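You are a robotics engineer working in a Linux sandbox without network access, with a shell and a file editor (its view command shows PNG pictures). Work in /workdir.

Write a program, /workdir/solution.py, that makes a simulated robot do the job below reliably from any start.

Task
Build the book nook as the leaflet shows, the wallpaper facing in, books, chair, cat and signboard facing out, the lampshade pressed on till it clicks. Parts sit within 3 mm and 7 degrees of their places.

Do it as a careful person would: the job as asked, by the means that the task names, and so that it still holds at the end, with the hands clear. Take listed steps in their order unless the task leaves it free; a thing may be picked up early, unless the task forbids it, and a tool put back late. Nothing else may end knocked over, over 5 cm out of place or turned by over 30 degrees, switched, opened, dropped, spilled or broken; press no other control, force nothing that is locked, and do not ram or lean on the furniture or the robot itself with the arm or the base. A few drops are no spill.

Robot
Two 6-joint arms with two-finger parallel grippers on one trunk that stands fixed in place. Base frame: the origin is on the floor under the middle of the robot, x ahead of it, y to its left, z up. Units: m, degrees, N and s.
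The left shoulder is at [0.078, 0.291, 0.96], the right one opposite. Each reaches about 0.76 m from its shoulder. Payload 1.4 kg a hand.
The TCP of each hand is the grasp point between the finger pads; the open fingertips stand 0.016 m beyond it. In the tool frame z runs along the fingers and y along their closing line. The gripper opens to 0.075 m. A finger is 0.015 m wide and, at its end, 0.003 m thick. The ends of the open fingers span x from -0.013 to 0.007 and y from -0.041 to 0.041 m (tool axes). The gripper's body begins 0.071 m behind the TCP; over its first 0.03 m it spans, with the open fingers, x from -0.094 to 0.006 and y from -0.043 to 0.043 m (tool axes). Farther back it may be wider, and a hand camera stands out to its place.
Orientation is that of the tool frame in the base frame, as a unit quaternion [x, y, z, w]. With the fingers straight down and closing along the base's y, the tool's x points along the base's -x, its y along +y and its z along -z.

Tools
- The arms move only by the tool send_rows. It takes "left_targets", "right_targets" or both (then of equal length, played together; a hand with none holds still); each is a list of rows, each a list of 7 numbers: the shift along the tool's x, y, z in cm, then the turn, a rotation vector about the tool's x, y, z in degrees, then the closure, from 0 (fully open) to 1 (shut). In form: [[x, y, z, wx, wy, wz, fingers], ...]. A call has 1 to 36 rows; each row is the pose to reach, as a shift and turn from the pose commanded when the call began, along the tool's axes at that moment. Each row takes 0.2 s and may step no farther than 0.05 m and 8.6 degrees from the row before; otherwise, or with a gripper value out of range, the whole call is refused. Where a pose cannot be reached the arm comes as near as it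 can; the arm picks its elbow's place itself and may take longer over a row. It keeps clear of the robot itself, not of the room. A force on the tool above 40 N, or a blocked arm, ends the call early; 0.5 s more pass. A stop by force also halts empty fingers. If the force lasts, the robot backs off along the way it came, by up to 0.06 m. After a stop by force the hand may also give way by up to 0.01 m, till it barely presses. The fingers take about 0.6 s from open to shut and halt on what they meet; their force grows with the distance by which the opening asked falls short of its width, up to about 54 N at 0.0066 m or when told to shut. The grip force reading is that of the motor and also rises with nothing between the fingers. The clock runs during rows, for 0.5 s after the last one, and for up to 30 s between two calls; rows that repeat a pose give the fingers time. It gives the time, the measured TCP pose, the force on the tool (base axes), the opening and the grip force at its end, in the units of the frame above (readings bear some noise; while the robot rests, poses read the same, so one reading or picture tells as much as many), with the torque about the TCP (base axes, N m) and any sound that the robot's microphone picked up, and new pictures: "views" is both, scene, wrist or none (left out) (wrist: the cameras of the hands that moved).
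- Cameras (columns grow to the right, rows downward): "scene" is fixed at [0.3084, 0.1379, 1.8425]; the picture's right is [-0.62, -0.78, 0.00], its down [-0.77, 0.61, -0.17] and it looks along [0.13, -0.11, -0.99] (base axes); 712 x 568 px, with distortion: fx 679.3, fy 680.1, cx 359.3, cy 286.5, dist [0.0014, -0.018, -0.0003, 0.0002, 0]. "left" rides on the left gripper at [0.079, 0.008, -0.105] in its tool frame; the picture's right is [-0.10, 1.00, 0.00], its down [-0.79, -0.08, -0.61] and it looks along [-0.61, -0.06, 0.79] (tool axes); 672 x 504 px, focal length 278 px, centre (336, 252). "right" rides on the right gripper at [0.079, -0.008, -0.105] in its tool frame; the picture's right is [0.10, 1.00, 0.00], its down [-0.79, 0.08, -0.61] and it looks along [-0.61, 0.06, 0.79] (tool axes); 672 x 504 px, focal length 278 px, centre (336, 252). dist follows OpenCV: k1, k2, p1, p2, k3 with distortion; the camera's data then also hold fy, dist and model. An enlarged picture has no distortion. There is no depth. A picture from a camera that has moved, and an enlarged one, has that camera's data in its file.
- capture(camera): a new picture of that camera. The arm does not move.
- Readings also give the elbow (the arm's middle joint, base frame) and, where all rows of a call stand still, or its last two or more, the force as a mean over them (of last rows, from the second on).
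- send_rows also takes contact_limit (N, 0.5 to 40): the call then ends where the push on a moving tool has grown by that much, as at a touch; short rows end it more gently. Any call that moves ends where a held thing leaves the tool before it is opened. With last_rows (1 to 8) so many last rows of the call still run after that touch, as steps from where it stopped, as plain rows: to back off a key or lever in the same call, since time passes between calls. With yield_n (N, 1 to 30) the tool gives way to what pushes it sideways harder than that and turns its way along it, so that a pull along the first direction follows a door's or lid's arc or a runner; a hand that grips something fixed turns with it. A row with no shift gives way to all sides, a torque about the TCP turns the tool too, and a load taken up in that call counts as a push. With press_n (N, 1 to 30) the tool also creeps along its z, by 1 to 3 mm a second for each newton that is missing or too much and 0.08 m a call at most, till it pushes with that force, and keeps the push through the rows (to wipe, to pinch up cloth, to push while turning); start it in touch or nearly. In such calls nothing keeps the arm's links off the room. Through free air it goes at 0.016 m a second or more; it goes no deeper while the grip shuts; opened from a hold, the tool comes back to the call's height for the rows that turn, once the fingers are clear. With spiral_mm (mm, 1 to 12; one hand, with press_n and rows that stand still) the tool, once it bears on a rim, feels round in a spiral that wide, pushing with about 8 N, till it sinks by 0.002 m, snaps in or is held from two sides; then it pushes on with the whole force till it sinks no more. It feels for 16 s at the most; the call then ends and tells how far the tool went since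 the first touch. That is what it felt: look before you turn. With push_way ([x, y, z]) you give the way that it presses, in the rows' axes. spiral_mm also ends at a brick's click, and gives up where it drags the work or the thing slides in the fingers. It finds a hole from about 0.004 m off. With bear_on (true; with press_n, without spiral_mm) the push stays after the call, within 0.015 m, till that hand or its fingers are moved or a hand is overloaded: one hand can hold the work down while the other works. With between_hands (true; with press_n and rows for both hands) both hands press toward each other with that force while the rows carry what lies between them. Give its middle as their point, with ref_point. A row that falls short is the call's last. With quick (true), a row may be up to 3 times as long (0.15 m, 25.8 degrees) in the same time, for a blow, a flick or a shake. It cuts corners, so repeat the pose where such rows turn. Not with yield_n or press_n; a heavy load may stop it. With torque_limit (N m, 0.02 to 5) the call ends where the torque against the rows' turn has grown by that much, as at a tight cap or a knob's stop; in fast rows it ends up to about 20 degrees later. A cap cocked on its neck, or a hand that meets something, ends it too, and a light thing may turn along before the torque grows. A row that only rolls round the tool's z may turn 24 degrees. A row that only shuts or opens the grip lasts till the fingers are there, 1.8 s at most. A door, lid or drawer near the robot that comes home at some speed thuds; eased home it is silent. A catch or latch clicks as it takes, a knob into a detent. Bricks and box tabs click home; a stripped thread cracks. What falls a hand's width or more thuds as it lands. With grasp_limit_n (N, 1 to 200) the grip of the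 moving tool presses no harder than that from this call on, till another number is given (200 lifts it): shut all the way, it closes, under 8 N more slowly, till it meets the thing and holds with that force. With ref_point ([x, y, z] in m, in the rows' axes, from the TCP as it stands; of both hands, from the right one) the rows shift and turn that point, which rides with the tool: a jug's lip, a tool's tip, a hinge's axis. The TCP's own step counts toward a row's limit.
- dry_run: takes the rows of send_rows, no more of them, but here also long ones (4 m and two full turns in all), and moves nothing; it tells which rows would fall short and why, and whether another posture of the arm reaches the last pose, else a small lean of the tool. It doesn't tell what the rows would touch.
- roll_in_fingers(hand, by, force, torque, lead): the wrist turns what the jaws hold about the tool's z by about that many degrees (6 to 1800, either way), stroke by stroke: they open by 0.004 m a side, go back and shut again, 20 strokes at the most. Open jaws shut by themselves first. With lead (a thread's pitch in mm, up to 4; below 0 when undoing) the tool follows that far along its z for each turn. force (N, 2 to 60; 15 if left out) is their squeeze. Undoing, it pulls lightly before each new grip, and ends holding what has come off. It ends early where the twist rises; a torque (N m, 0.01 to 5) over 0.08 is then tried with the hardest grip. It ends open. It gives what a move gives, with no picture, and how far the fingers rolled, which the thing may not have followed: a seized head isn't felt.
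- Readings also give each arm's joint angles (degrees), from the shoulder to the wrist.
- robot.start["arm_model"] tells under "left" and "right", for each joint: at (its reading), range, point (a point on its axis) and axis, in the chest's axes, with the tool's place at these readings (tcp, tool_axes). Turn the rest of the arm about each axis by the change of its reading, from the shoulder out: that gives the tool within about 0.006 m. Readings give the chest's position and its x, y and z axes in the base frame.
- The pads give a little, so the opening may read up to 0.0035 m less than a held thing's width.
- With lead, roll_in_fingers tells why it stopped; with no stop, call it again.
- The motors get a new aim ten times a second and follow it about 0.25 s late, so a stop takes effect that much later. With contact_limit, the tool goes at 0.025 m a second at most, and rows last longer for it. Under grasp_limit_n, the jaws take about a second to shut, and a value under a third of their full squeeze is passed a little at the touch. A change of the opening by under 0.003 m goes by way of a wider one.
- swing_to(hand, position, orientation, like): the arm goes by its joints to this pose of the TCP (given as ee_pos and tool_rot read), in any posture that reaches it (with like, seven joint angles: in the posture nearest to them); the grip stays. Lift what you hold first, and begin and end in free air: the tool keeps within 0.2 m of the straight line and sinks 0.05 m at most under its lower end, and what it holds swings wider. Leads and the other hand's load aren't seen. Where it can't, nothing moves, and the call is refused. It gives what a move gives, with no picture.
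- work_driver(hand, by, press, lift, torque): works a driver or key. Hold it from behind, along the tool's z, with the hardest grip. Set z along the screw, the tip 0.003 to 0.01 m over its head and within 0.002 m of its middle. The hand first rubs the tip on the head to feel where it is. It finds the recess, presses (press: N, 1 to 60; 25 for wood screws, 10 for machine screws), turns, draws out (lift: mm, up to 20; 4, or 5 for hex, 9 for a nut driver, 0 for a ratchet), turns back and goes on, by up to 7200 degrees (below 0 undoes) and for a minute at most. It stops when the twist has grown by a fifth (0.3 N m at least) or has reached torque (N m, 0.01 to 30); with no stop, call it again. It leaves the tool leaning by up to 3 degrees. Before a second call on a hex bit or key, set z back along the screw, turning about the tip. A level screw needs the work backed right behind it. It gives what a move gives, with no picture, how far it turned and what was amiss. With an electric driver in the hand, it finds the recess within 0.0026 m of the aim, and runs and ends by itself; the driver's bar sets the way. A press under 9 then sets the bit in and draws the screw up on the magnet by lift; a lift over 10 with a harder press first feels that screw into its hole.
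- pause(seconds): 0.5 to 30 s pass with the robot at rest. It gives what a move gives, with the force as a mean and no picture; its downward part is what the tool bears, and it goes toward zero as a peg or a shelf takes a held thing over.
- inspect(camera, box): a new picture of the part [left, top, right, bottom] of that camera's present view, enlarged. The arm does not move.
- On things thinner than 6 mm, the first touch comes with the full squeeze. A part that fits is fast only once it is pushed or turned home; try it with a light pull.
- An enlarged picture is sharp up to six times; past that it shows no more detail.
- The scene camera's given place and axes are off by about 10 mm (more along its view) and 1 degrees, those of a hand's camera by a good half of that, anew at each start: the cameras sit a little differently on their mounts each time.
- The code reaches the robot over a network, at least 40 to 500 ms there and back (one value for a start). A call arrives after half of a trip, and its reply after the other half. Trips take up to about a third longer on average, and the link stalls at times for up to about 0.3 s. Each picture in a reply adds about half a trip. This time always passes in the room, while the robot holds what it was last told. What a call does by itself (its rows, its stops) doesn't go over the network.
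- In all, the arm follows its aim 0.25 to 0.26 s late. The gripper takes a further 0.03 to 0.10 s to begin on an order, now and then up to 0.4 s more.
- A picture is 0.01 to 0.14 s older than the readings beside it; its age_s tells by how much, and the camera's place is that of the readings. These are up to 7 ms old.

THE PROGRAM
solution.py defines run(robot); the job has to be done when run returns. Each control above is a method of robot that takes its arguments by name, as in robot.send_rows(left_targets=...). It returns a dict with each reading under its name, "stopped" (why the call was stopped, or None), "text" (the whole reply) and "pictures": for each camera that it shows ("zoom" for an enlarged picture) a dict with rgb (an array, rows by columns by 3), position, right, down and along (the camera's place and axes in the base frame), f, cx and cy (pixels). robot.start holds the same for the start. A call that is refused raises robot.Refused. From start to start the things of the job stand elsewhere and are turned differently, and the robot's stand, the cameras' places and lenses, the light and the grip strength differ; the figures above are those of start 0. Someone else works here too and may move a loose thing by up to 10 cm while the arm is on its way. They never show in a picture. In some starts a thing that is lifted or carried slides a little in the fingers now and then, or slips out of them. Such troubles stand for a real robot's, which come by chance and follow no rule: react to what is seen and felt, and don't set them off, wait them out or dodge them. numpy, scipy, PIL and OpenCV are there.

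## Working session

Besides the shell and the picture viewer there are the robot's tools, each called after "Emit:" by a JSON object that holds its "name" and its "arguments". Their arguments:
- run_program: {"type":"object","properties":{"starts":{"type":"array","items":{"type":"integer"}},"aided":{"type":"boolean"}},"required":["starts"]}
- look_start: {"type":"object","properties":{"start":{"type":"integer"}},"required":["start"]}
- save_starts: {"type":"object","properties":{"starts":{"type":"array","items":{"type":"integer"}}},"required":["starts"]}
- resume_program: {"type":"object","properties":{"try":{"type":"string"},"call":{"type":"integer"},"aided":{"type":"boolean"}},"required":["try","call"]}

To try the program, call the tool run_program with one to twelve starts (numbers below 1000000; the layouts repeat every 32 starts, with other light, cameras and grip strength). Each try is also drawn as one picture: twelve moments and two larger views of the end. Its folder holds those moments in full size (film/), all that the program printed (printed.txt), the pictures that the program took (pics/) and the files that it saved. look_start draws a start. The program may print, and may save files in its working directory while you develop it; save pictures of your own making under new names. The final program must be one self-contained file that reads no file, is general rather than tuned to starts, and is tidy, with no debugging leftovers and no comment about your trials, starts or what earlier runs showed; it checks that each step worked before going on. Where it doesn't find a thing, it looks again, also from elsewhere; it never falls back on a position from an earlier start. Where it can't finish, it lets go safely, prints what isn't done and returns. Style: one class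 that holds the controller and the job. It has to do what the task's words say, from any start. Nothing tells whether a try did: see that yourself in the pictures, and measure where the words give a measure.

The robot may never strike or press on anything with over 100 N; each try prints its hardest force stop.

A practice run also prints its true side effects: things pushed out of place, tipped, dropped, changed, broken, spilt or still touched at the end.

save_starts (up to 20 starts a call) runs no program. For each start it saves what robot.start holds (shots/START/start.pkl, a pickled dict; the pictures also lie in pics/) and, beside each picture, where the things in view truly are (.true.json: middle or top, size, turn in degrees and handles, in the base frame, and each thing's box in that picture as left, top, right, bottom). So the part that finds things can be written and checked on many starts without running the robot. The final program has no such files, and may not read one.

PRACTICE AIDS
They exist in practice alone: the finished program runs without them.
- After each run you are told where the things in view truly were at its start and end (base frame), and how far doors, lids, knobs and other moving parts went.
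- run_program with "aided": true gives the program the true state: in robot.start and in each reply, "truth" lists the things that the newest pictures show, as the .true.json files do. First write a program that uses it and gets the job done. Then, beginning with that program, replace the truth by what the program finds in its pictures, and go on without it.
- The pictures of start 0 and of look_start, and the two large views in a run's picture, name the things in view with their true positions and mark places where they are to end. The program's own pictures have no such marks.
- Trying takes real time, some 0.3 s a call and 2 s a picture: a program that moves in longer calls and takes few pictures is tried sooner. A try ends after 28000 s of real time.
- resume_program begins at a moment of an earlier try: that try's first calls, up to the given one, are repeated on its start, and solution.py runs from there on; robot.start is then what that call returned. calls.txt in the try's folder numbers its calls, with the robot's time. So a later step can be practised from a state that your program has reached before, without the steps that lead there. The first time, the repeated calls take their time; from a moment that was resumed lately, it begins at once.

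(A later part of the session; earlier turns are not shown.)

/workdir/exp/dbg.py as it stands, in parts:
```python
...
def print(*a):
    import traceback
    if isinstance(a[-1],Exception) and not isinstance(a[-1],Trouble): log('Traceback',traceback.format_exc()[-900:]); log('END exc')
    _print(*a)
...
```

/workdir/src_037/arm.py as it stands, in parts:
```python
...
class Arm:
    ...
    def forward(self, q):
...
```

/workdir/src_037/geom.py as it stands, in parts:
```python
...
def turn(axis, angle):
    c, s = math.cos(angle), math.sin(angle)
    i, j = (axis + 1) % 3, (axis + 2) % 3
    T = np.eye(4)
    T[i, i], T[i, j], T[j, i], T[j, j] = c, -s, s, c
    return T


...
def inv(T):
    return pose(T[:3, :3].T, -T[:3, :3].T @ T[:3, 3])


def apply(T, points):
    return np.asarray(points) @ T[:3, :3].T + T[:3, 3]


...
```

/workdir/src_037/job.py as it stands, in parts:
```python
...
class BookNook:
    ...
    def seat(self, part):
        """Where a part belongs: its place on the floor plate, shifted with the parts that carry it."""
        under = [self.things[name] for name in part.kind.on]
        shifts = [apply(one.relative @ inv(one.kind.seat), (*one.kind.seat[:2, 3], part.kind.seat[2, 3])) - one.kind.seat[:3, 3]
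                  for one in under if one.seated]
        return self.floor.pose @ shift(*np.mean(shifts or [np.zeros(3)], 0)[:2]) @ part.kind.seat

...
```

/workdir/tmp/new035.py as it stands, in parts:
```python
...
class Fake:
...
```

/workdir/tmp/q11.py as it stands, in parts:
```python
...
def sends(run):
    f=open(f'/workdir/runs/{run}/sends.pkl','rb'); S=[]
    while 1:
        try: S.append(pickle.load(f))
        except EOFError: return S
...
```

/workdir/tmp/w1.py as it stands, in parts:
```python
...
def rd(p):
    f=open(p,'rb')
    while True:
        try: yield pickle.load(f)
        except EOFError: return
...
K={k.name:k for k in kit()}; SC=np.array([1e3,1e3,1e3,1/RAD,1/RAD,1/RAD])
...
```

```bash
cd /workdir && for s in 15 75 70 68 64; do echo == $s; grep -n "look p.* beam\|APPROVE.*beam\|WATCH.*beam\|mount .*beam\|APPROVE.*wall" runs/037_start$s/log.txt | cut -c1-200 | head -50; done
```

```text
== 15
712:    APPROVE p184 window wall True [ 0.06 -0.07 -0.    0.19  0.24  0.03]
744:    APPROVE p191 picture wall True [-0.04  0.11 -0.    0.13 -0.01  0.09]
792:    APPROVE p203 clock wall True [ 0.37  0.17 -0.05 -0.23 -0.07 -0.06]
797:> mount back beam gap 22.7 in hand [ -2.8   0.  -20.8  35.3  -0.1 176.4] t1056 c525 cpu83
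806:    look p207 back beam before [ 0.8 -1.  25.1 -0.1 -3.5  0.2] after [ 1.6 -1.2 24.2 -0.3 -3.8  0.3] 
817:    look p208 back beam before [ 3.2 -1.1 19.2  0.5  3.3 -0.1] after [ 3.4 -0.5 18.9  0.5  3.2 -0.3] 
825:    look p209 back beam before [-3.2 -2.2  8.2 -0.6  0.8  0.3] after [ 0.6 -1.8  8.9 -0.7  0.2  0.3] 
834:    look p210 back beam before [-4.5 -0.6 17.5  0.5 -5.1  0.1] after [-6.2 -0.6 17.8  0.4 -5.4  0.3] 
844:    look p211 back beam before [-1.7 -2.2  8.8 -0.8  0.8  0.1] after [-2.8 -2.3  9.  -0.9  0.1 -0. ] 
845:    WATCH p211 back beam before [-2.5 -2.3 25.  -0.8 -0.   0.1] after [-2.5 -2.3 25.  -0.8 -0.   0.1]
856:    look p212 back beam before [ 3.5 -0.  19.2  0.6  3.   0.3] after [ 3.6  0.6 18.9  0.7  2.9  0.2] 
866:    look p213 back beam before [-2.1 -1.6  2.4 -0.2  0.6 -0. ] after [ 1.1 -1.   2.7 -0.3 -0.8 -0.2] 
876:    APPROVE p214 back beam True [ 1.3 -0.5  1.3 -0.2  0.4 -0. ]
881:> mount front beam gap 22.6 in hand [ -1.5  -0.1 -19.6  23.9  -0.5 178.3] t1142 c560 cpu88
888:    look p218 front beam before [-1.  -0.8 28.3 -0.4 -2.3  0.1] after [-1.9 -0.4 28.7 -0.7 -2.5  0.1] 
895:    look p219 front beam before [-4.  -0.6 17.9  0.4 -4.5 -0.1] after [-3.6 -0.8 17.7  0.4 -4.7 -0.1] 
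903:    look p220 front beam before [-2.7 -3.1  8.8 -1.   0.8  0.2] after [-4.1 -2.3  9.2 -1.1  0.1 -0.1] 
910:    look p221 front beam before [-3.  -0.5 17.2  0.4 -4.4 -0.2] after [-2.3 -0.8 17.3  0.3 -4.7 -0.1] 
918:    look p222 front beam before [-2.2 -2.8  9.2 -0.9  0.8 -0. ] after [-2.4 -2.2  9.5 -0.9  0.2 -0.1] 
919:    WATCH p222 front beam before [-2.1 -2.  24.7 -0.7  0.  -0.1] after [-2.1 -2.  24.7 -0.7  0.  -0.1]
926:    look p223 front beam before [-2.9  0.2 18.1  0.3 -4.5 -0.2] after [-2.7  0.2 18.1  0.3 -4.7 -0.2] 
932:    look p224 front beam before [-1.6 -2.5  9.2 -1.   0.6  0.4] after [-2.7 -2.1  9.5 -1.1  0.1  0.2] 
939:    look p225 front beam before [-3.3 -2.2 18.2  0.3 -4.6  0.2] after [-2.9 -3.1 18.5  0.2 -4.8  0.3] 
945:    look p226 front beam before [-2.3 -4.6  9.3 -1.   0.6  0.1] after [-2.7 -4.   9.6 -1.1  0.  -0.2] 
952:    look p227 front beam before [-2.7  1.5 17.   0.5 -4.7  0.2] after [-2.4  0.6 17.1  0.4 -4.8  0.3] 
958:    look p228 front beam before [-1.4 -1.6  9.7 -1.5  0.9  0.2] after [-2.2 -1.1  9.6 -1.4  0.1 -0. ] 
959:    WATCH p228 front beam before [-1.7 -0.9 24.9 -1.2 -0.  -0. ] after [-1.7 -0.9 24.9 -1.2 -0.  -0. ]
966:    look p229 front beam before [-2.4  0.3 17.7  0.4 -4.5 -0.2] after [-1.1 -0.2 17.8  0.4 -4.8  0. ] 
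975:    look p230 front beam before [-3.3 -0.4 16.9  0.6 -4.5  0. ] after [-3.4 -0.1 16.7  0.5 -4.5  0. ] 
983:    look p231 front beam before [-2.5 -2.1  9.  -0.9  0.8  0.1] after [-3.2 -2.4  9.6 -1.   0.1 -0. ] 
989:    look p232 front beam before [-2.2 -3.4 17.1  0.3 -4.5  0.1] after [-1.9 -3.7 17.1  0.3 -4.8  0.2] 
995:    look p233 front beam before [-1.4 -6.   9.4 -1.4  0.7  0.1] after [-2.  -5.8  9.7 -1.4 -0.   0. ] 
1001:    look p234 front beam before [-2.9  3.  16.8  0.3 -4.5  0. ] after [-2.   2.8 17.   0.2 -4.7  0.2] 
1007:    look p235 front beam before [-3.7  0.   9.4 -0.7  0.9  0.1] after [-2.6 -0.   9.5 -0.7  0.1  0.2] 
1019:> mount front beam gap 22.7 in hand [ -1.5  -0.  -20.   35.   -0.2 176.5] t1361 c649 cpu102
1027:    look p242 front beam before [ 1.  -1.4 28.  -0.4 -2.7  0.1] after [ 1.4 -2.3 28.4 -0.7 -2.9  0. ] 
1035:    look p243 front beam before [-1.8  0.9 16.9  0.7 -4.7 -0.1] after [-1.4  0.3 17.2  0.5 -4.8  0.1] 
1041:    look p244 front beam before [-3.6 -0.8 18.8  0.5 -4.5  0. ] after [-3.4 -1.1 19.   0.3 -4.6  0. ] 
1047:    look p245 front beam before [-2.2 -2.5  9.1 -1.2  0.9  0.2] after [-2.6 -2.5  9.6 -1.2  0.1  0.2] 
1053:    look p246 front beam before [-2.3  0.4 16.8  0.6 -4.8  0.2] after [-1.9  0.2 16.9  0.4 -5.1  0.3] 
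1059:    look p247 front beam before [-2.6 -3.2  9.6 -1.2  0.8  0.3] after [-2.4 -3.   9.7 -1.1  0.1  0.3] 
1060:    WATCH p247 front beam before [-2.4 -2.7 25.7 -0.7 -0.1  0.2] after [-2.4 -2.7 25.7 -0.7 -0.1  0.2]
1068:    look p248 front beam before [-2.2 -0.4 16.9  0.6 -4.8  0.2] after [-2.1 -0.7 17.1  0.4 -5.   0.2] 
1074:    look p249 front beam before [-3.  -2.9  9.5 -1.3  0.8  0.1] after [-2.2 -3.3  9.7 -1.2  0.1  0.2] 
1080:    look p250 front beam before [-3.  -1.7 16.6  0.5 -4.7  0.2] after [-2.7 -2.  16.5  0.3 -5.   0.1] 
1086:    look p251 front beam before [-3.7 -5.   9.2 -1.   0.8  0.2] after [-3.5 -4.6  9.7 -0.9  0.1  0.2] 
1094:    look p252 front beam before [-2.1  1.8 16.9  0.6 -4.8 -0.1] after [-2.3  1.3 17.   0.3 -5.   0. ] 
1100:    look p253 front beam before [-2.2 -1.4  9.5 -1.2  1.   0.2] after [-2.6 -1.2  9.7 -1.3  0.2  0.2] 
1105:    WATCH p254 front beam before [-2.4 -0.8 24.9 -1.  -0.   0.3] after [-3.4 -1.1 25.1 -0.7 -0.   0.1]
1113:    look p255 front beam before [-1.8  0.9 17.   0.7 -4.9 -0. ] after [-0.6  0.6 16.6  0.5 -5.2  0.2] 
== 75
886:    APPROVE p204 window wall True [-0.04  0.1  -0.   -0.22 -0.1   0.02]
936:    APPROVE p211 picture wall True [-0.21  0.18 -0.03 -0.18 -0.12  0.08]
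1002:    APPROVE p222 clock wall True [ 0.38 -0.14  0.06  0.15 -0.1  -0.06]
1009:> mount back beam gap 22.6 in hand [   0.9    0.   -19.9  -23.     0.3 -178.5] t1423 c599 cpu133
1024:    look p226 back beam before [-0.   1.8 24.9  0.2  0.9  0. ] after [-0.8  1.6 24.   0.3  1.   0.2] 
1036:    look p227 back beam before [-4.1  1.6 18.6 -0.7 -3.5  0.4] after [-3.4  1.6 18.8 -0.5 -3.5  0.2] 
1051:    look p228 back beam before [ 0.36  0.01 -0.04  0.05 -0.27 -0.21] after [-0.27  0.36  0.    0.03 -0.46  0.03] 
1061:    APPROVE p229 back beam True [-0.6  0.2 -0.1 -0.  -0.8 -0.1]
1068:> mount front beam gap 22.5 in hand [ -0.4   0.  -21.   12.   -0.8 179.6] t1472 c618 cpu138
1077:    look p233 front beam before [-0.3  1.2 25.8  0.8  1.9 -0.1] after [ 0.3  0.8 24.9  0.9  2.1 -0.1] 
1086:    look p234 front beam before [-3.6 -0.3 18.6 -1.  -3.6  0.1] after [-3.7 -0.1 18.6 -0.8 -3.5  0.2] 
1095:    look p235 front beam before [ 1.1  0.1  7.7  0.6 -0.6  0.2] after [ 1.6  0.4  7.6  0.7 -0.3  0.3] 
1104:    look p236 front beam before [-3.2  0.4 18.6 -0.8 -3.9  0.3] after [-3.2  0.1 18.5 -0.7 -3.6  0.3] 
1113:    look p237 front beam before [ 1.   1.5  7.7  0.8 -0.9  0.1] after [-1.2  1.8  7.5  0.7 -0.6  0.1] 
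1117:    WATCH p238 front beam before [-1.9  1.7 22.3  0.6 -0.6  0.1] after [-0.8  2.2 23.1  0.5 -0.2 -0. ]
1126:    look p239 front beam before [-4.5  0.6 18.9 -0.8 -3.6 -0.2] after [-4.3 -0.1 18.3 -0.7 -3.6 -0.1] 
1135:    look p240 front beam before [ 0.3  0.4  7.9  0.8 -0.8 -0. ] after [ 0.1  0.6  7.3  0.7 -0.5  0.2] 
1144:    look p241 front beam before [-4.3  1.4 16.7 -1.1 -3.3  0.2] after [-3.7  1.3 17.  -1.  -3.1  0.1] 
1153:    look p242 front beam before [ 0.8  1.5  7.9  0.6 -0.8 -0.2] after [-1.2  1.4  7.5  0.6 -0.7 -0.2] 
1162:    look p243 front beam before [-3.5 -1.5 18.  -0.9 -3.9  0.3] after [-2.5 -2.2 17.7 -0.9 -3.6  0.1] 
1171:    look p244 front beam before [ 0.2  0.2  7.5  0.8 -0.9  0.1] after [-0.7  0.7  7.5  0.9 -0.7  0.2] 
1172:    WATCH p244 front beam before [-1.3  0.5 23.5  0.7 -0.6  0.3] after [-1.3  0.5 23.5  0.7 -0.6  0.3]
1181:    look p245 front beam before [-4.4  0.1 17.7 -0.9 -3.5  0.1] after [-3.1 -0.3 17.8 -0.8 -3.2  0. ] 
1190:    look p246 front beam before [-0.7  0.2 -0.4  0.1 -0.2  0.1] after [ 0.  -0.2 -0.9  0.1 -0.5  0. ] 
1197:    APPROVE p247 front beam True [-0.3 -0.3 -0.2  0.2 -0.5 -0. ]
== 70
704:    APPROVE p182 window wall True [-0.28 -0.1  -0.03 -0.11 -0.27  0.4 ]
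740:    APPROVE p190 picture wall True [ 0.01 -0.2  -0.05 -0.26 -0.11  0.09]
829:    APPROVE p215 clock wall True [ 0.09 -0.04 -0.01  0.08  0.03  0.3 ]
834:> mount back beam gap 22.7 in hand [ -5.3  -0.1 -22.3  46.5  -0.5 173.8] t1106 c571 cpu82
845:    look p219 back beam before [ 1.2  1.6 24.   0.4  0.9  0. ] after [ 1.   2.3 24.1  0.4  1.   0.1] 
853:    look p220 back beam before [-3.3  1.3 17.2 -0.7 -3.6  0.3] after [-3.2  0.4 16.8 -0.8 -3.7  0.2] 
861:    look p221 back beam before [ 0.8 -0.8 -0.1 -0.3 -0.6  0.2] after [ 0.5 -0.6  0.3 -0.2 -0.3  0.1] 
868:    APPROVE p222 back beam True [ 1.  -0.2 -0.  -0.2 -0.2  0. ]
876:> mount front beam gap 22.7 in hand [ -1.3  -0.1 -21.2  24.4  -0.5 178.3] t1146 c589 cpu84
885:    look p226 front beam before [ 2.1  2.9 27.2  0.6  1.3 -0. ] after [ 2.3  2.4 27.2  0.5  1.4  0.1] 
890:    look p227 front beam before [-2.2  1.2 19.7 -0.6 -3.6 -0.2] after [-2.5  1.2 19.8 -0.5 -3.5 -0.1] 
899:    look p228 front beam before [ 3.2  1.8  4.1  0.6 -1.   0.2] after [ 3.2  2.2  3.8  0.5 -2.1  0.5] 
903:    look p229 front beam before [-3.1 -0.2 16.5 -1.3 -3.5 -0.1] after [-2.7 -0.2 17.  -1.3 -4.1 -0. ] 
912:    look p230 front beam before [ 3.8  1.4  7.9  0.8 -1.1  0.2] after [ 3.4  1.   7.8  0.7 -0.6  0.2] 
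916:    WATCH p231 front beam before [ 3.5  0.5 23.2  0.8 -0.7  0.1] after [ 4.6  1.  23.9  1.  -0.1  0.1]
921:    look p232 front beam before [-4.7 -0.7 16.9 -1.2 -3.4  0.1] after [-4.8 -1.  16.6 -1.2 -3.4  0.3] 
926:    look p233 front beam before [-4.2 -0.  17.9 -1.  -3.5  0.3] after [-4.3 -0.4 17.5 -1.  -3.5  0.3] 
933:    look p234 front beam before [ 2.2 -0.4  0.  -0.1 -0.8 -0.3] after [ 1.1 -0.1  0.2 -0.1 -0.5 -0.4] 
940:    APPROVE p235 front beam True [ 0.1 -0.1 -0.1  0.2 -0.5 -0.4]
== 68
840:    APPROVE p196 window wall True [ 0.08  0.14  0.03  0.07  0.34 -0.01]
894:    APPROVE p205 picture wall True [-0.26 -0.07 -0.05  0.09  0.19  0.09]
936:    APPROVE p212 clock wall True [-0.  -0.6  0.  -0.5 -0.1  0.1]
942:> mount back beam gap 22.6 in hand [ -9.9  -0.2 -19.4  72.    1.8 164.8] t1038 c552 cpu100
950:    look p216 back beam before [ 0.5  0.8 22.8  0.9 -0.3 -0. ] after [ 1.4  0.7 23.   0.8 -0.3 -0. ] 
963:    look p217 back beam before [ 4.5 -0.7 19.5 -0.3  3.8  0. ] after [ 4.8  0.2 18.6 -0.2  3.7  0.1] 
974:    look p218 back beam before [-7.7 -5.4  8.  -1.   2.4 -0.2] after [ 0.8 -5.9  8.4 -0.8 -0.   0.5] 
985:    look p219 back beam before [-8.7  0.9 16.5  0.  -4.1 -0.1] after [-15.    0.9  16.2   0.2  -4.1  -0.2] 
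996:    look p220 back beam before [-5.1 -2.4  7.9 -0.3  1.9 -0.1] after [-4.3 -3.   8.3 -0.3  0.   0.3] 
1004:    WATCH p221 back beam before [-4.4 -2.5 24.2 -0.3  0.   0.2] after [-5.3 -2.9 24.7 -0.5  0.1  0.4]
1016:    look p222 back beam before [ 4.6 -0.2 16.5  0.1  3.7 -0. ] after [ 4.4  0.1 16.1  0.5  3.7 -0.1] 
1028:    look p223 back beam before [-5.8 -5.   8.4 -1.1  2.2 -0.2] after [ 0.7 -6.6  6.3 -1.6 -1.4  0.9] 
1036:    look p224 back beam before [-8.  -1.4 17.  -0.1 -4.2  0.1] after [-8.9 -1.1 17.3 -0.1 -4.   0.1] 
1048:    look p225 back beam before [ 6.5 -0.2 -1.2  0.5 -0.3  0.3] after [-1.1 -0.2 -1.6  0.4 -0.1  0.5] 
1058:    APPROVE p226 back beam True [ 1.5  0.3  0.2  0.2 -0.  -0.1]
1065:> mount front beam gap 22.9 in hand [ -0.2   0.  -21.2  12.   -1.3 179.6] t1186 c606 cpu107
1074:    look p230 front beam before [-0.7 -0.7 25.1 -0.7 -1.8  0.2] after [-2.4  1.  23.5 -1.2 -2.   0.1] 
1082:    look p231 front beam before [-2.4  0.3 18.5  0.5 -4.2  0. ] after [-3.  -0.2 19.3  0.2 -4.3 -0. ] 
1091:    look p232 front beam before [ 0.1  0.  -0.7  0.1  0.   0.1] after [-0.3  0.4 -0.6 -0.2 -0.3  0. ] 
1097:    APPROVE p233 front beam True [ 0.01  0.22 -0.05 -0.36  0.04  0.03]
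== 64
677:    APPROVE p172 window wall True [ 0.02  0.09  0.01 -0.19 -0.09  0.14]
710:    APPROVE p179 picture wall True [ 0.42  0.19  0.02 -0.07 -0.31  0.14]
762:    APPROVE p192 clock wall True [-0.13  0.13 -0.05 -0.05  0.15 -0.02]
778:> mount back beam gap 23 in hand [ -3.1   0.2 -22.3   0.9  22.4  -0.2] t896 c515 cpu80
789:    look p199 back beam before [ 2.1  1.5 25.2  0.6  1.6 -0. ] after [ 1.6  1.2 25.1  0.5  2.  -0.1] 
797:    look p200 back beam before [-3.2  0.4 17.8 -0.8 -3.6  0.1] after [-3.2 -0.  17.8 -0.8 -3.5  0.1] 
805:    look p201 back beam before [ 1.1 -0.7 -0.4 -0.  -0.3 -0.1] after [ 0.26 -0.24  0.19  0.16 -0.14 -0.15] 
812:    APPROVE p202 back beam True [ 0.7  0.1 -0.1  0.1 -0.4 -0. ]
819:> mount front beam gap 22.7 in hand [ -0.7   0.1 -20.9  23.5  -0.6 178.4] t937 c535 cpu83
826:    look p206 front beam before [ 1.7  1.3 26.4  0.7  2.4 -0. ] after [ 1.4  0.8 26.5  0.5  2.6  0.3] 
831:    look p207 front beam before [-2.9  0.6 19.5 -0.8 -3.8  0. ] after [-2.7  0.5 19.3 -0.5 -3.6  0. ] 
838:    look p208 front beam before [-1.6  0.1  1.5  0.4  0.   0.1] after [-1.2  0.2  1.6  0.6 -0.8  0.2] 
845:    APPROVE p209 front beam True [ 0.25 -0.01 -0.03  0.04 -0.29  0.19]
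```

```bash
cd /workdir && cat src/arm.py && cat tmp/new.py && ls runs | tr '\n' ' ' && cat tmp/st.py
```

```text
# ---------------------------------------------------------------- the arms

SHOULDER, UPPER, FOREARM, FOREARM_RISE, WRIST = 0.02, 0.264, 0.245, 0.06, 0.0737
HAND = np.array([0.044, 0, 0.1666])
OPEN = 0.075
STIFFNESS = np.array([80, 80, 80, 10, 10, 10])
SLOP, DRIFT = np.array([0.1, 0.04, 0.04, 0.04, 0.1, 0.1]) * RAD, np.full(6, 0.16 * RAD)
ROW = np.array([100, 100, 100, 1 / RAD, 1 / RAD, 1 / RAD])


def eased(count):
    """Shares of a way that begins and ends slowly."""
    shares = np.arange(1, count + 1) / count
    return shares - 0.45 * np.sin(2 * math.pi * shares) / (2 * math.pi)


def lasting(steps):
    """The shares of two errors of the joints that outlast these steps: one goes with the posture, one with any move."""
    most = np.abs(steps).max(-1, keepdims=True) * np.ones(6)
    return np.exp(-(most / (25 * RAD)) ** 2), np.exp(-np.abs(steps) / (2 * RAD) - np.minimum(0.1, most / (2 * RAD)))


def finger_shape(gap):
    """The two fingers as the hand's camera sees them, in the tool frame."""
    levels = [(16, -5.6, -0.4, 2.2), (-9.5, -27.3, 0.2, 6.9), (-42, -59.6, 2.9, 20.2)]
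    rings = [np.array([(x, gap / MM / 2 + y, z) for x in (back, 6.5) for y in ys]) for z, back, *ys in levels]
    shape = Shape([Solid(np.r_[a, b] * (1, side, 1), BLACK) for side in (-1, 1) for a, b in zip(rings, rings[1:])])
    real = shape.edges[:, :2, 2].max(1) - np.minimum(shape.edges[:, :2, 2].min(1), 0) > 5 * MM
    shape.edges, shape.crease = shape.edges[real], np.zeros(real.sum(), bool)
    return shape


PALM = Shape([box((-97, 8), (-66, 66), (-88, -43), BLACK, False),
              lathe([(30, -197), (30, -88)], UNKNOWN, (-44, 0), 8, False),
              box((-125, -15), (-30, 30), (-197, -137), UNKNOWN, False)])


class Arm:
    """What is known of an arm: its kinematics, its readings, the pose it was told and the pose it is believed to have."""

    def __init__(self, start, side, belief):
        self.side, self.belief = side, belief
        left = side == "left"
        self.signs = np.array([-1, 1, 1, 1, -1, -1.0]) if left else np.ones(6)
        self.base = np.array([0.06, 0.3 if left else -0.3, 0.96])
        ends = np.array(start["arm_model"][side]["range"]).T
        self.limits = np.sort([self.own_angles(end) for end in ends], axis=0)
        self.keys = [side + " joints", side + " drift", side + " slop"]
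        self.eye_keys = self.keys + [side + " eye"]
        self.forget()
        self.angles = self.own_angles(start[side + "_joint angles"])
        self.slack, self.closure, self.load, self.held_gap = np.zeros(3), 0.0, None, 0.0
        self.pressing, self.adrift = None, False
        self.rest = self.choose_rest(np.array(start["pictures"]["scene"]["position"]))
        self.lag, self.friction = np.array([(0, -0.12, -0.13, 0.06, 0, 0), (0.29, 0.85, 0.55, 0.47, 0.47, 0.37)]) * RAD
        self.note(start)
        self.aim, self.lens, self.balance = self.forward(self.angles), View(start["pictures"][side]), None
        self.mount = inv(self.aim) @ self.lens.given

    def forget(self):
        """Back to what is known beforehand of the joints' offsets, sag and backlash and of the camera's mount."""
        self.belief.reset(self.side + " joints", np.r_[np.full(6, 2 * RAD), np.full(3, 0.03), np.full(3, 0.15 * RAD),
                                                       np.full(3, 0.5 * MM)])
        self.belief.reset(self.side + " drift", DRIFT)
        self.belief.reset(self.side + " slop", SLOP)
        self.belief.reset(self.side + " eye", spread(6, 6, 0.6, 0.6))

    def own_angles(self, reading):
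        return (np.array(reading)[[0, 1, 3, 4, 5, 6]] - (0, 0, 0, 0, 90, 0)) * RAD * self.signs

    def forward(self, q):
        pitches = np.cumsum(q[1:4])
        s, c = np.sin(pitches), np.cos(pitches)
        out = SHOULDER + UPPER * s[0] + FOREARM * s[1] - FOREARM_RISE * c[1] + WRIST * s[2]
        up = UPPER * c[0] + FOREARM * c[1] + FOREARM_RISE * s[1] + WRIST * c[2]
        T = turn(2, q[0]) @ turn(1, pitches[2]) @ turn(0, q[4]) @ turn(2, q[5])
        T[:3, 3] = self.base + (out * math.cos(q[0]), out * math.sin(q[0]), up) + T[:3, :3] @ HAND
        return T

    def links(self, q):
        """The arm from the shoulder to the hand, roughly."""
        pitches = np.cumsum(q[1:4])[[0, 1, 1, 2]] - (0, math.pi / 2, 0, 0)
        steps = np.c_[np.sin(pitches), np.zeros(4), np.cos(pitches)] * np.c_[[UPPER, FOREARM_RISE, FOREARM, WRIST]]
        joints = np.cumsum(np.r_[[(SHOULDER, 0, 0)], steps], axis=0) / MM
        cube = np.array(list(itertools.product((-45, 45), repeat=3)))
        solids = [Solid(np.r_[a + cube, b + cube], UNKNOWN, False) for a, b in itertools.pairwise(joints)]
        return Body(Shape(solids), upright(*self.base, q[0]))

    def choose_rest(self, eye):
        """The hand's state beside the robot at which the arm hides least of the table from this eye, and keeps off it."""
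        table = np.stack(np.meshgrid(np.arange(0.28, 0.73, 0.02), np.arange(-0.4, 0.51, 0.02), TABLE_Z), -1).reshape(-1, 3)
        options, nearest = [], np.inf
        for degrees in (60, 75, 94, 110, 125, 140):
            azimuth = math.copysign(degrees * RAD, self.base[1])
            state = np.r_[self.base + (0.235 * math.cos(azimuth), 0.235 * math.sin(azimuth), 0.06), azimuth, 0.05]
            tool = poses_of(state)
            q, joints, _ = self.solve(tool)
            hidden = np.isfinite(cast(eye, unit(table - eye), [self.links(q), Body(PALM, tool)])[0]).mean()
            nearest = min(nearest, np.linalg.norm(apply(tool, PALM.points) - eye, axis=1).min())
            options.append((hidden + abs(degrees - 94) / 4000 + (nearest < 0.12) + (joints < 6 * RAD), state))
        return min(options, key=lambda option: option[0])[1]

    def solve(self, poses):
        """Joint angles for one or many poses, and the room that is left: to the joints' ends and to full stretch."""
        R = poses[..., :3, :3]
        wrist = poses[..., :3, 3] - R @ HAND - self.base
        azimuth = np.arctan2(wrist[..., 1], wrist[..., 0])
        c, s = np.cos(azimuth)[..., None], np.sin(azimuth)[..., None]
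        out, side = c * R[..., 0, :] + s * R[..., 1, :], c * R[..., 1, :] - s * R[..., 0, :]
        pitch = np.arctan2(out[..., 2], R[..., 2, 2]) % (2 * math.pi)
        r = np.hypot(wrist[..., 0], wrist[..., 1]) - SHOULDER - WRIST * np.sin(pitch)
        h = wrist[..., 2] - WRIST * np.cos(pitch)
        lower = math.hypot(FOREARM, FOREARM_RISE)
        bend = np.arccos(np.clip((r * r + h * h - UPPER ** 2 - lower ** 2) / (2 * UPPER * lower), -1, 1))
        shoulder = np.arctan2(r, h) - np.arctan2(lower * np.sin(bend), UPPER + lower * np.cos(bend))
        elbow = bend + math.atan2(FOREARM_RISE, FOREARM)
        q = np.stack([azimuth, shoulder, elbow, pitch - shoulder - elbow, -np.arcsin(np.clip(side[..., 2], -1, 1)),
                      np.arctan2(side[..., 0], side[..., 1])], -1)
        return q, np.minimum(q - self.limits[0], self.limits[1] - q).min(-1), UPPER + lower - np.hypot(r, h)

    def error(self, q):
        """How far the links stand from the motors' readings, by the joints' offsets and their sag."""
        values = self.belief[self.side + " joints"]
        fore = q[..., 1] + q[..., 2]
        wrist = 0.1 * np.sin(fore + q[..., 3])
        elbow = wrist + 1.6 * (FOREARM * np.sin(fore) - FOREARM_RISE * np.cos(fore))
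        none = np.zeros_like(fore)
        sag = np.stack([none, elbow + 0.69 * np.sin(q[..., 1]), elbow, wrist, none, none], -1)
        return values[:6] + sag * np.r_[0, values[6:9], 0, 0]

    @property
    def pose(self):
        values = self.belief[self.side + " joints"]
        q = self.angles + self.error(self.angles) + self.belief[self.side + " drift"] + self.belief[self.side + " slop"]
        q[[0, 4, 5]] += values[9:12] * self.slack
        T = self.forward(q)
        T[:3, 3] += values[12:]
        return T

    @property
    def camera(self):
        return self.pose @ self.mount @ from_vector(self.belief[self.side + " eye"])

    @property
    def bodies(self):
        at = self.pose
        return [Body(finger_shape(self.gap), at), Body(PALM, at)]

    @property
    def parked(self):
        return math.dist(self.pose[:3, 3], self.rest[:3]) < 0.06

    @property
    def fence(self):
        """A tall body around the whole arm and onward, seen from above."""
        out = turn(2, self.angles[0])[:3, :3]
        links = self.base + np.array([(x, y, 0) for x in (0, 0.9) for y in (-0.06, 0.06)]) @ out.T
        points = np.r_[links, apply(self.pose, np.r_[palm_cloud(0.03), finger_cloud(0.03)])][:, :2] / MM
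        outline = points[ConvexHull(points).vertices]
        return Body(Shape([Solid([(x, y, z) for x, y in outline for z in (700, 1500)], UNKNOWN, False)]), np.eye(4))

    def motor_angles(self, poses):
        """The readings at which the tool will truly have these poses, if it goes there from where it is."""
        values, drift, slop = (self.belief[key] for key in self.keys)
        q = self.solve(shift(*-values[12:]) @ poses)[0]
        q = q - self.error(q - self.error(q))
        drift_kept, slop_kept = lasting(q - self.angles)
        q -= drift * drift_kept + slop * slop_kept
        step = (q - self.angles)[..., [0, 4, 5]] - values[9:12] * self.slack
        q[..., [0, 4, 5]] -= values[9:12] * np.clip(self.slack + step / (0.1 * RAD), -1, 1)
        return q

    def note(self, reply):
        """Takes the readings of a reply."""
        self.gap = reply[self.side + "_finger_gap"]
        tool = pose(Rotation.from_quat(reply[self.side + "_tool_rot"]).as_matrix(), reply[self.side + "_ee_pos"])
        angles = self.solve(tool)[0]
        step, self.angles = angles - self.angles, angles
        self.slack = np.clip(self.slack + step[[0, 4, 5]] / (0.1 * RAD), -1, 1)
        for key, kept, size in zip(self.keys[1:], lasting(step), (DRIFT, SLOP)):
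            self.belief.fade(key, kept, size * np.sqrt(1 - kept ** 2))

    def lead(self, q, coming_from):
        """By how much the joints' aims must lead on the way to these angles, for their friction."""
        return self.lag + self.friction * np.clip((q - coming_from) / (0.12 * RAD), -1, 1)

    def bend(self, q, force, point):
        """By how much more they must lead to push with this force, at a point given in the tool's frame."""
        slope = [(apply(self.forward(q + 1e-5 * way), point) - apply(self.forward(q), point)) / 1e-5 for way in np.eye(6)]
        return np.array(slope) @ force / STIFFNESS

    def learn_lag(self, coming_from):
        """After a move through free air, the joints that went far tell how much they trail their aim."""
        way = self.angles - coming_from
        miss = (self.solve(self.aim)[0] - self.angles - self.lag - self.friction * np.sign(way))
        miss = np.where(np.abs(way) > 0.5 * RAD, np.clip(miss, -RAD, RAD), 0)
        self.lag = np.clip(self.lag + 0.04 * miss, -0.8 * RAD, 0.8 * RAD)
        self.friction = np.clip(self.friction + 0.04 * miss * np.sign(way), 0.1 * RAD, 1.2 * RAD)

    def descent(self, tool, point):
        """A function of the height: the motion up from this pose along which no lifting joint comes to stick.

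        To that end the hand pitches a little, about a point that rises straight.
        """
        out = turn(2, self.solve(tool)[0][0])[:3, 0]

        def raised(rate, height):
            return shift(*point + height * UP) @ from_vector(np.r_[0, 0, 0, rate * height * np.cross(UP, out)]) @ shift(*-point)

        rates = np.linspace(-0.2, 0.2, 17) * RAD / MM
        here, aside, *above = self.solve(np.array([np.eye(4), shift(*out * MM)] + [raised(rate, 6 * MM) for rate in rates]) @ tool)[0]
        moving = (np.abs(above - here) / (np.abs(aside - here) + 0.15 * RAD))[:, 1:4].min(1)
        return functools.partial(raised, rates[np.argmax(np.minimum(moving, 2.5) - 3 * np.abs(rates) * MM / RAD)])


class SceneCamera:
    """What is known of the fixed camera."""

    def __init__(self, start, belief):
        self.side, self.belief, self.eye_keys = "scene", belief, ["scene eye"]
        self.lens, self.balance = View(start["pictures"]["scene"]), None
        self.forget()

    def forget(self):
        self.belief.reset("scene eye", spread(10, 16, 1, 1))

    @property
    def camera(self):
        return self.lens.given @ from_vector(self.belief["scene eye"])
import sys,pickle,time,glob,json,os
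for f in ['geom','vision','kit','belief','arm','room','eyes','job']: exec(compile(open(f'/workdir/src/{f}.py').read(),f'/workdir/src/{f}.py','exec'))
sys.path.insert(0,'/workdir/tmp'); from mont import mont
np.set_printoptions(precision=2,suppress=True,linewidth=170)
class Fake:
    def __init__(s,n): s.start=pickle.load(open(f'/workdir/shots/{n}/start.pkl','rb'))
class Scene:
    """offline robot with scene zooms from tiles"""
    def __init__(s,n,run='012'):
        s.D=D=pickle.load(open(f'/workdir/runs/{run}_start{n}/D.pkl','rb')); s.start=D['start']; s.truth=D['start']['truth']; s.calls=0
        W=D['whole']; h,w=W['rgb'].shape[:2]; s.big=np.zeros((4*h,4*w,3),np.uint8); base=View(W)
        for b,p,_ in D['tiles']:
            v=View(p); xs,ys=np.meshgrid(np.arange(4*b[0],4*b[2]),np.arange(4*b[1],4*b[3]))
            px=v.project(base.eye+base.rays(np.stack([(xs+.5)/4-.5,(ys+.5)/4-.5],-1))).astype(np.float32)
            s.big[ys,xs]=cv2.remap(p['rgb'],px[...,0],px[...,1],cv2.INTER_LINEAR,borderMode=cv2.BORDER_REPLICATE)
    def inspect(s,camera,box):
        s.calls+=1; W=dict(s.D['whole']); h,w=W['rgb'].shape[:2]; k=w/(box[2]-box[0])
        if k>1.01:
            M=np.array([[4/k,0,4*box[0]+2/k-.5],[0,4/k,4*box[1]+2/k-.5]]); src=s.big if k>3 else cv2.GaussianBlur(s.big,(0,0),1.6/k)
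            W.update(rgb=cv2.warpAffine(src,M,(w,h),flags=cv2.INTER_CUBIC|cv2.WARP_INVERSE_MAP,borderMode=cv2.BORDER_REPLICATE),f=W['f']*k,cx=(W['cx']-box[0])*k,cy=(W['cy']-box[1])*k)
        return {'pictures':{'zoom':W}}
002_start1 003_start1 004_start0 005_start0 005_start10 005_start5 006_start10 006_start5 007_start10 008_start10 009_start10 010_start5 011_start5 012_start32 012_start33 012_start34 012_start35 012_start36 012_start37 012_start38 012_start39 012_start40 012_start41 012_start42 012_start43 013_start36 013_start37 014_start32 014_start36 015_start36 016_start32 016_start33 016_start38 016_start43 017_start32 017_start33 017_start38 017_start43 018_start32 018_start33 018_start36 018_start38 018_start41 018_start43 019_start38 020_start38 021_start38 022_start38 022_start43 024_start33 025_start33 025_start36 025_start38 025_start43 026_start33 026_start35 026_start38 026_start43 027_start32 027_start34 027_start36 027_start37 027_start39 027_start42 028_start42 029_start42 030_start42 031_start65 031_start66 031_start69 031_start74 032_start66 032_start69 032_start74 033_start66 033_start67 033_start69 034_start12 034_start13 034_start66 036_start14 036_start15 036_start16 036_start17 036_start18 036_start19 036_start20 036_start21 037_start14 037_start15 037_start19 037_start20 037_start21 037_start49 037_start64 037_start68 037_start70 037_start71 037_start72 037_start75 exec(open('/workdir/tmp/new.py').read())
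class FR(Fake):
    Refused=KeyError
def state(run,st,name):
    job=BookNook(FR(32)); S=pickle.load(open(f'/workdir/runs/{run}_start{st}/{name}','rb'))
    job.belief.blocks,job.belief.mean,job.belief.covariance=S['b']; par=dict(job.things,**{a.side:a for a in job.arms})
    for n,(p,l,s) in S['things'].items(): t=job.things[n]; t.parent=par.get(p); t.local=l; t.seated=s
    for a,d in zip(job.arms,S['arms']): vars(a).update(d); a.load=job.things.get(a.load)
    job.scene.lens.given,job.scene.balance=S['scene']; vars(job).update(S['extra']); return job
def xyz(T): return np.r_[T[:3,3]*1e3,yaw_of(T)/RAD]
def plan(job,path='/workdir/tmp/a.png'):
    im=np.full((900,1500,3),255,np.uint8); px=lambda p:np.int32(np.c_[(0.8-p[:,1])*1000,(0.95-p[:,0])*1000])
    cv2.polylines(im,[px(job.mat)],True,(0,160,0))
    for t in job.things.values():
        if t.known:
            o=px(footprint(t.body)); cv2.polylines(im,[o],True,(0,0,0) if not t.seated else (200,0,0))
            if t.kind.symmetry==1: cv2.line(im,*map(tuple,px(apply(t.pose,[(0,0,0),(0,t.shape.low[1]-.008,0)])).tolist()),(255,0,255))
            if not t.seated and not t.parent: cv2.putText(im,t.name,tuple(int(v) for v in o.mean(0)),0,.4,(0,0,200))
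    for a in job.arms: cv2.circle(im,tuple(int(v) for v in px(a.base[None])[0]),680,(200,200,200))
    im=im[100:720,100:1300]; cv2.imwrite(path,im); return im
def table(job,p,costs):
    k=p.kind; n=len(LEANS)
    with np.printoptions(precision=1,linewidth=200):
        for a in (0,1):
            for g in range(0,len(k.holds),n):
                if np.isfinite(costs[a,g:g+n]).any(): print('   ','LR'[a],k.grips[g].point[0],k.grips[g].heading,k.grips[g].skew,costs[a,g:g+n])
```

```bash
cd /workdir && cat > tmp/b9.py <<'EOF'
exec(open('/workdir/tmp/w1.py').read().split("if __name__")[0])
job=BookNook(Fake(32)); arms={a.side:a for a in job.arms}
for d in sorted(glob.glob('/workdir/runs/03[467]_start*')):
    try: F=list(rd(d+'/fits.pkl')); S=list(rd(d+'/sends.pkl'))
    except Exception as e: continue
    floor=None; looks=[]
    for f in F:
        if f['name']=='floor': floor=f['pose']
        if f['name'].endswith('beam') and f['held']: looks.append((f,floor))
    for (f,fl),(g,gl) in zip(looks,looks[1:]):
        ss=[s for s in S if f['call']<s['call']<g['call']]
        pr=[s for s in ss if s['by'] in('press','push')]
        if not pr or f['name']!=g['name'] or not (pr[0]['load']or'').endswith('beam'): continue
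        a=arms[pr[0]['side']]; seat=fl@K[f['name']].seat
        T0=a.forward(pr[0]['q0']); B=f['pose']
        if (inv(seat)@B)[0,0]<0: B=B@turn(2,math.pi)
        side=1 if (inv(seat)@B)[2,0]<0 else -1
        def ends(T): 
            e=apply(inv(seat)@T,[(side*.075,0,0),(-side*.075,0,0)])*1e3; return f'({side*(side*75-e[0,0]):5.1f},{e[0,1]:5.1f},{e[0,2]:4.1f}|{e[1,1]:5.1f},{e[1,2]:4.1f})'
        G=g['pose']; seat2=gl@K[f['name']].seat
        if (inv(seat)@G)[0,0]<0: G=G@turn(2,math.pi)
        radial=inv(seat)[:3,:3]@turn(2,pr[0]['q0'][0])[:3,0]
        print(d[-11:],f['name'][:2],a.side[0],f'{side:2d} rad{math.degrees(math.atan2(radial[1],radial[0])):4.0f}',ends(B),*[ends(a.forward(s['q'])@inv(T0)@B) for s in pr[:3]],len(pr),'=>',ends(seat@inv(seat2)@G))
EOF
python3 tmp/b9.py
```

```text
Traceback (most recent call last):
  File "/workdir/tmp/b9.py", line 2, in <module>
    job=BookNook(Fake(32)); arms={a.side:a for a in job.arms}
  File "/workdir/src/job.py", line 38, in __init__
    self.clicked, self.setbacks = False, (Trouble, robot.Refused, ValueError)
                                                   ^^^^^^^^^^^^^
AttributeError: 'Fake' object has no attribute 'Refused'
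```

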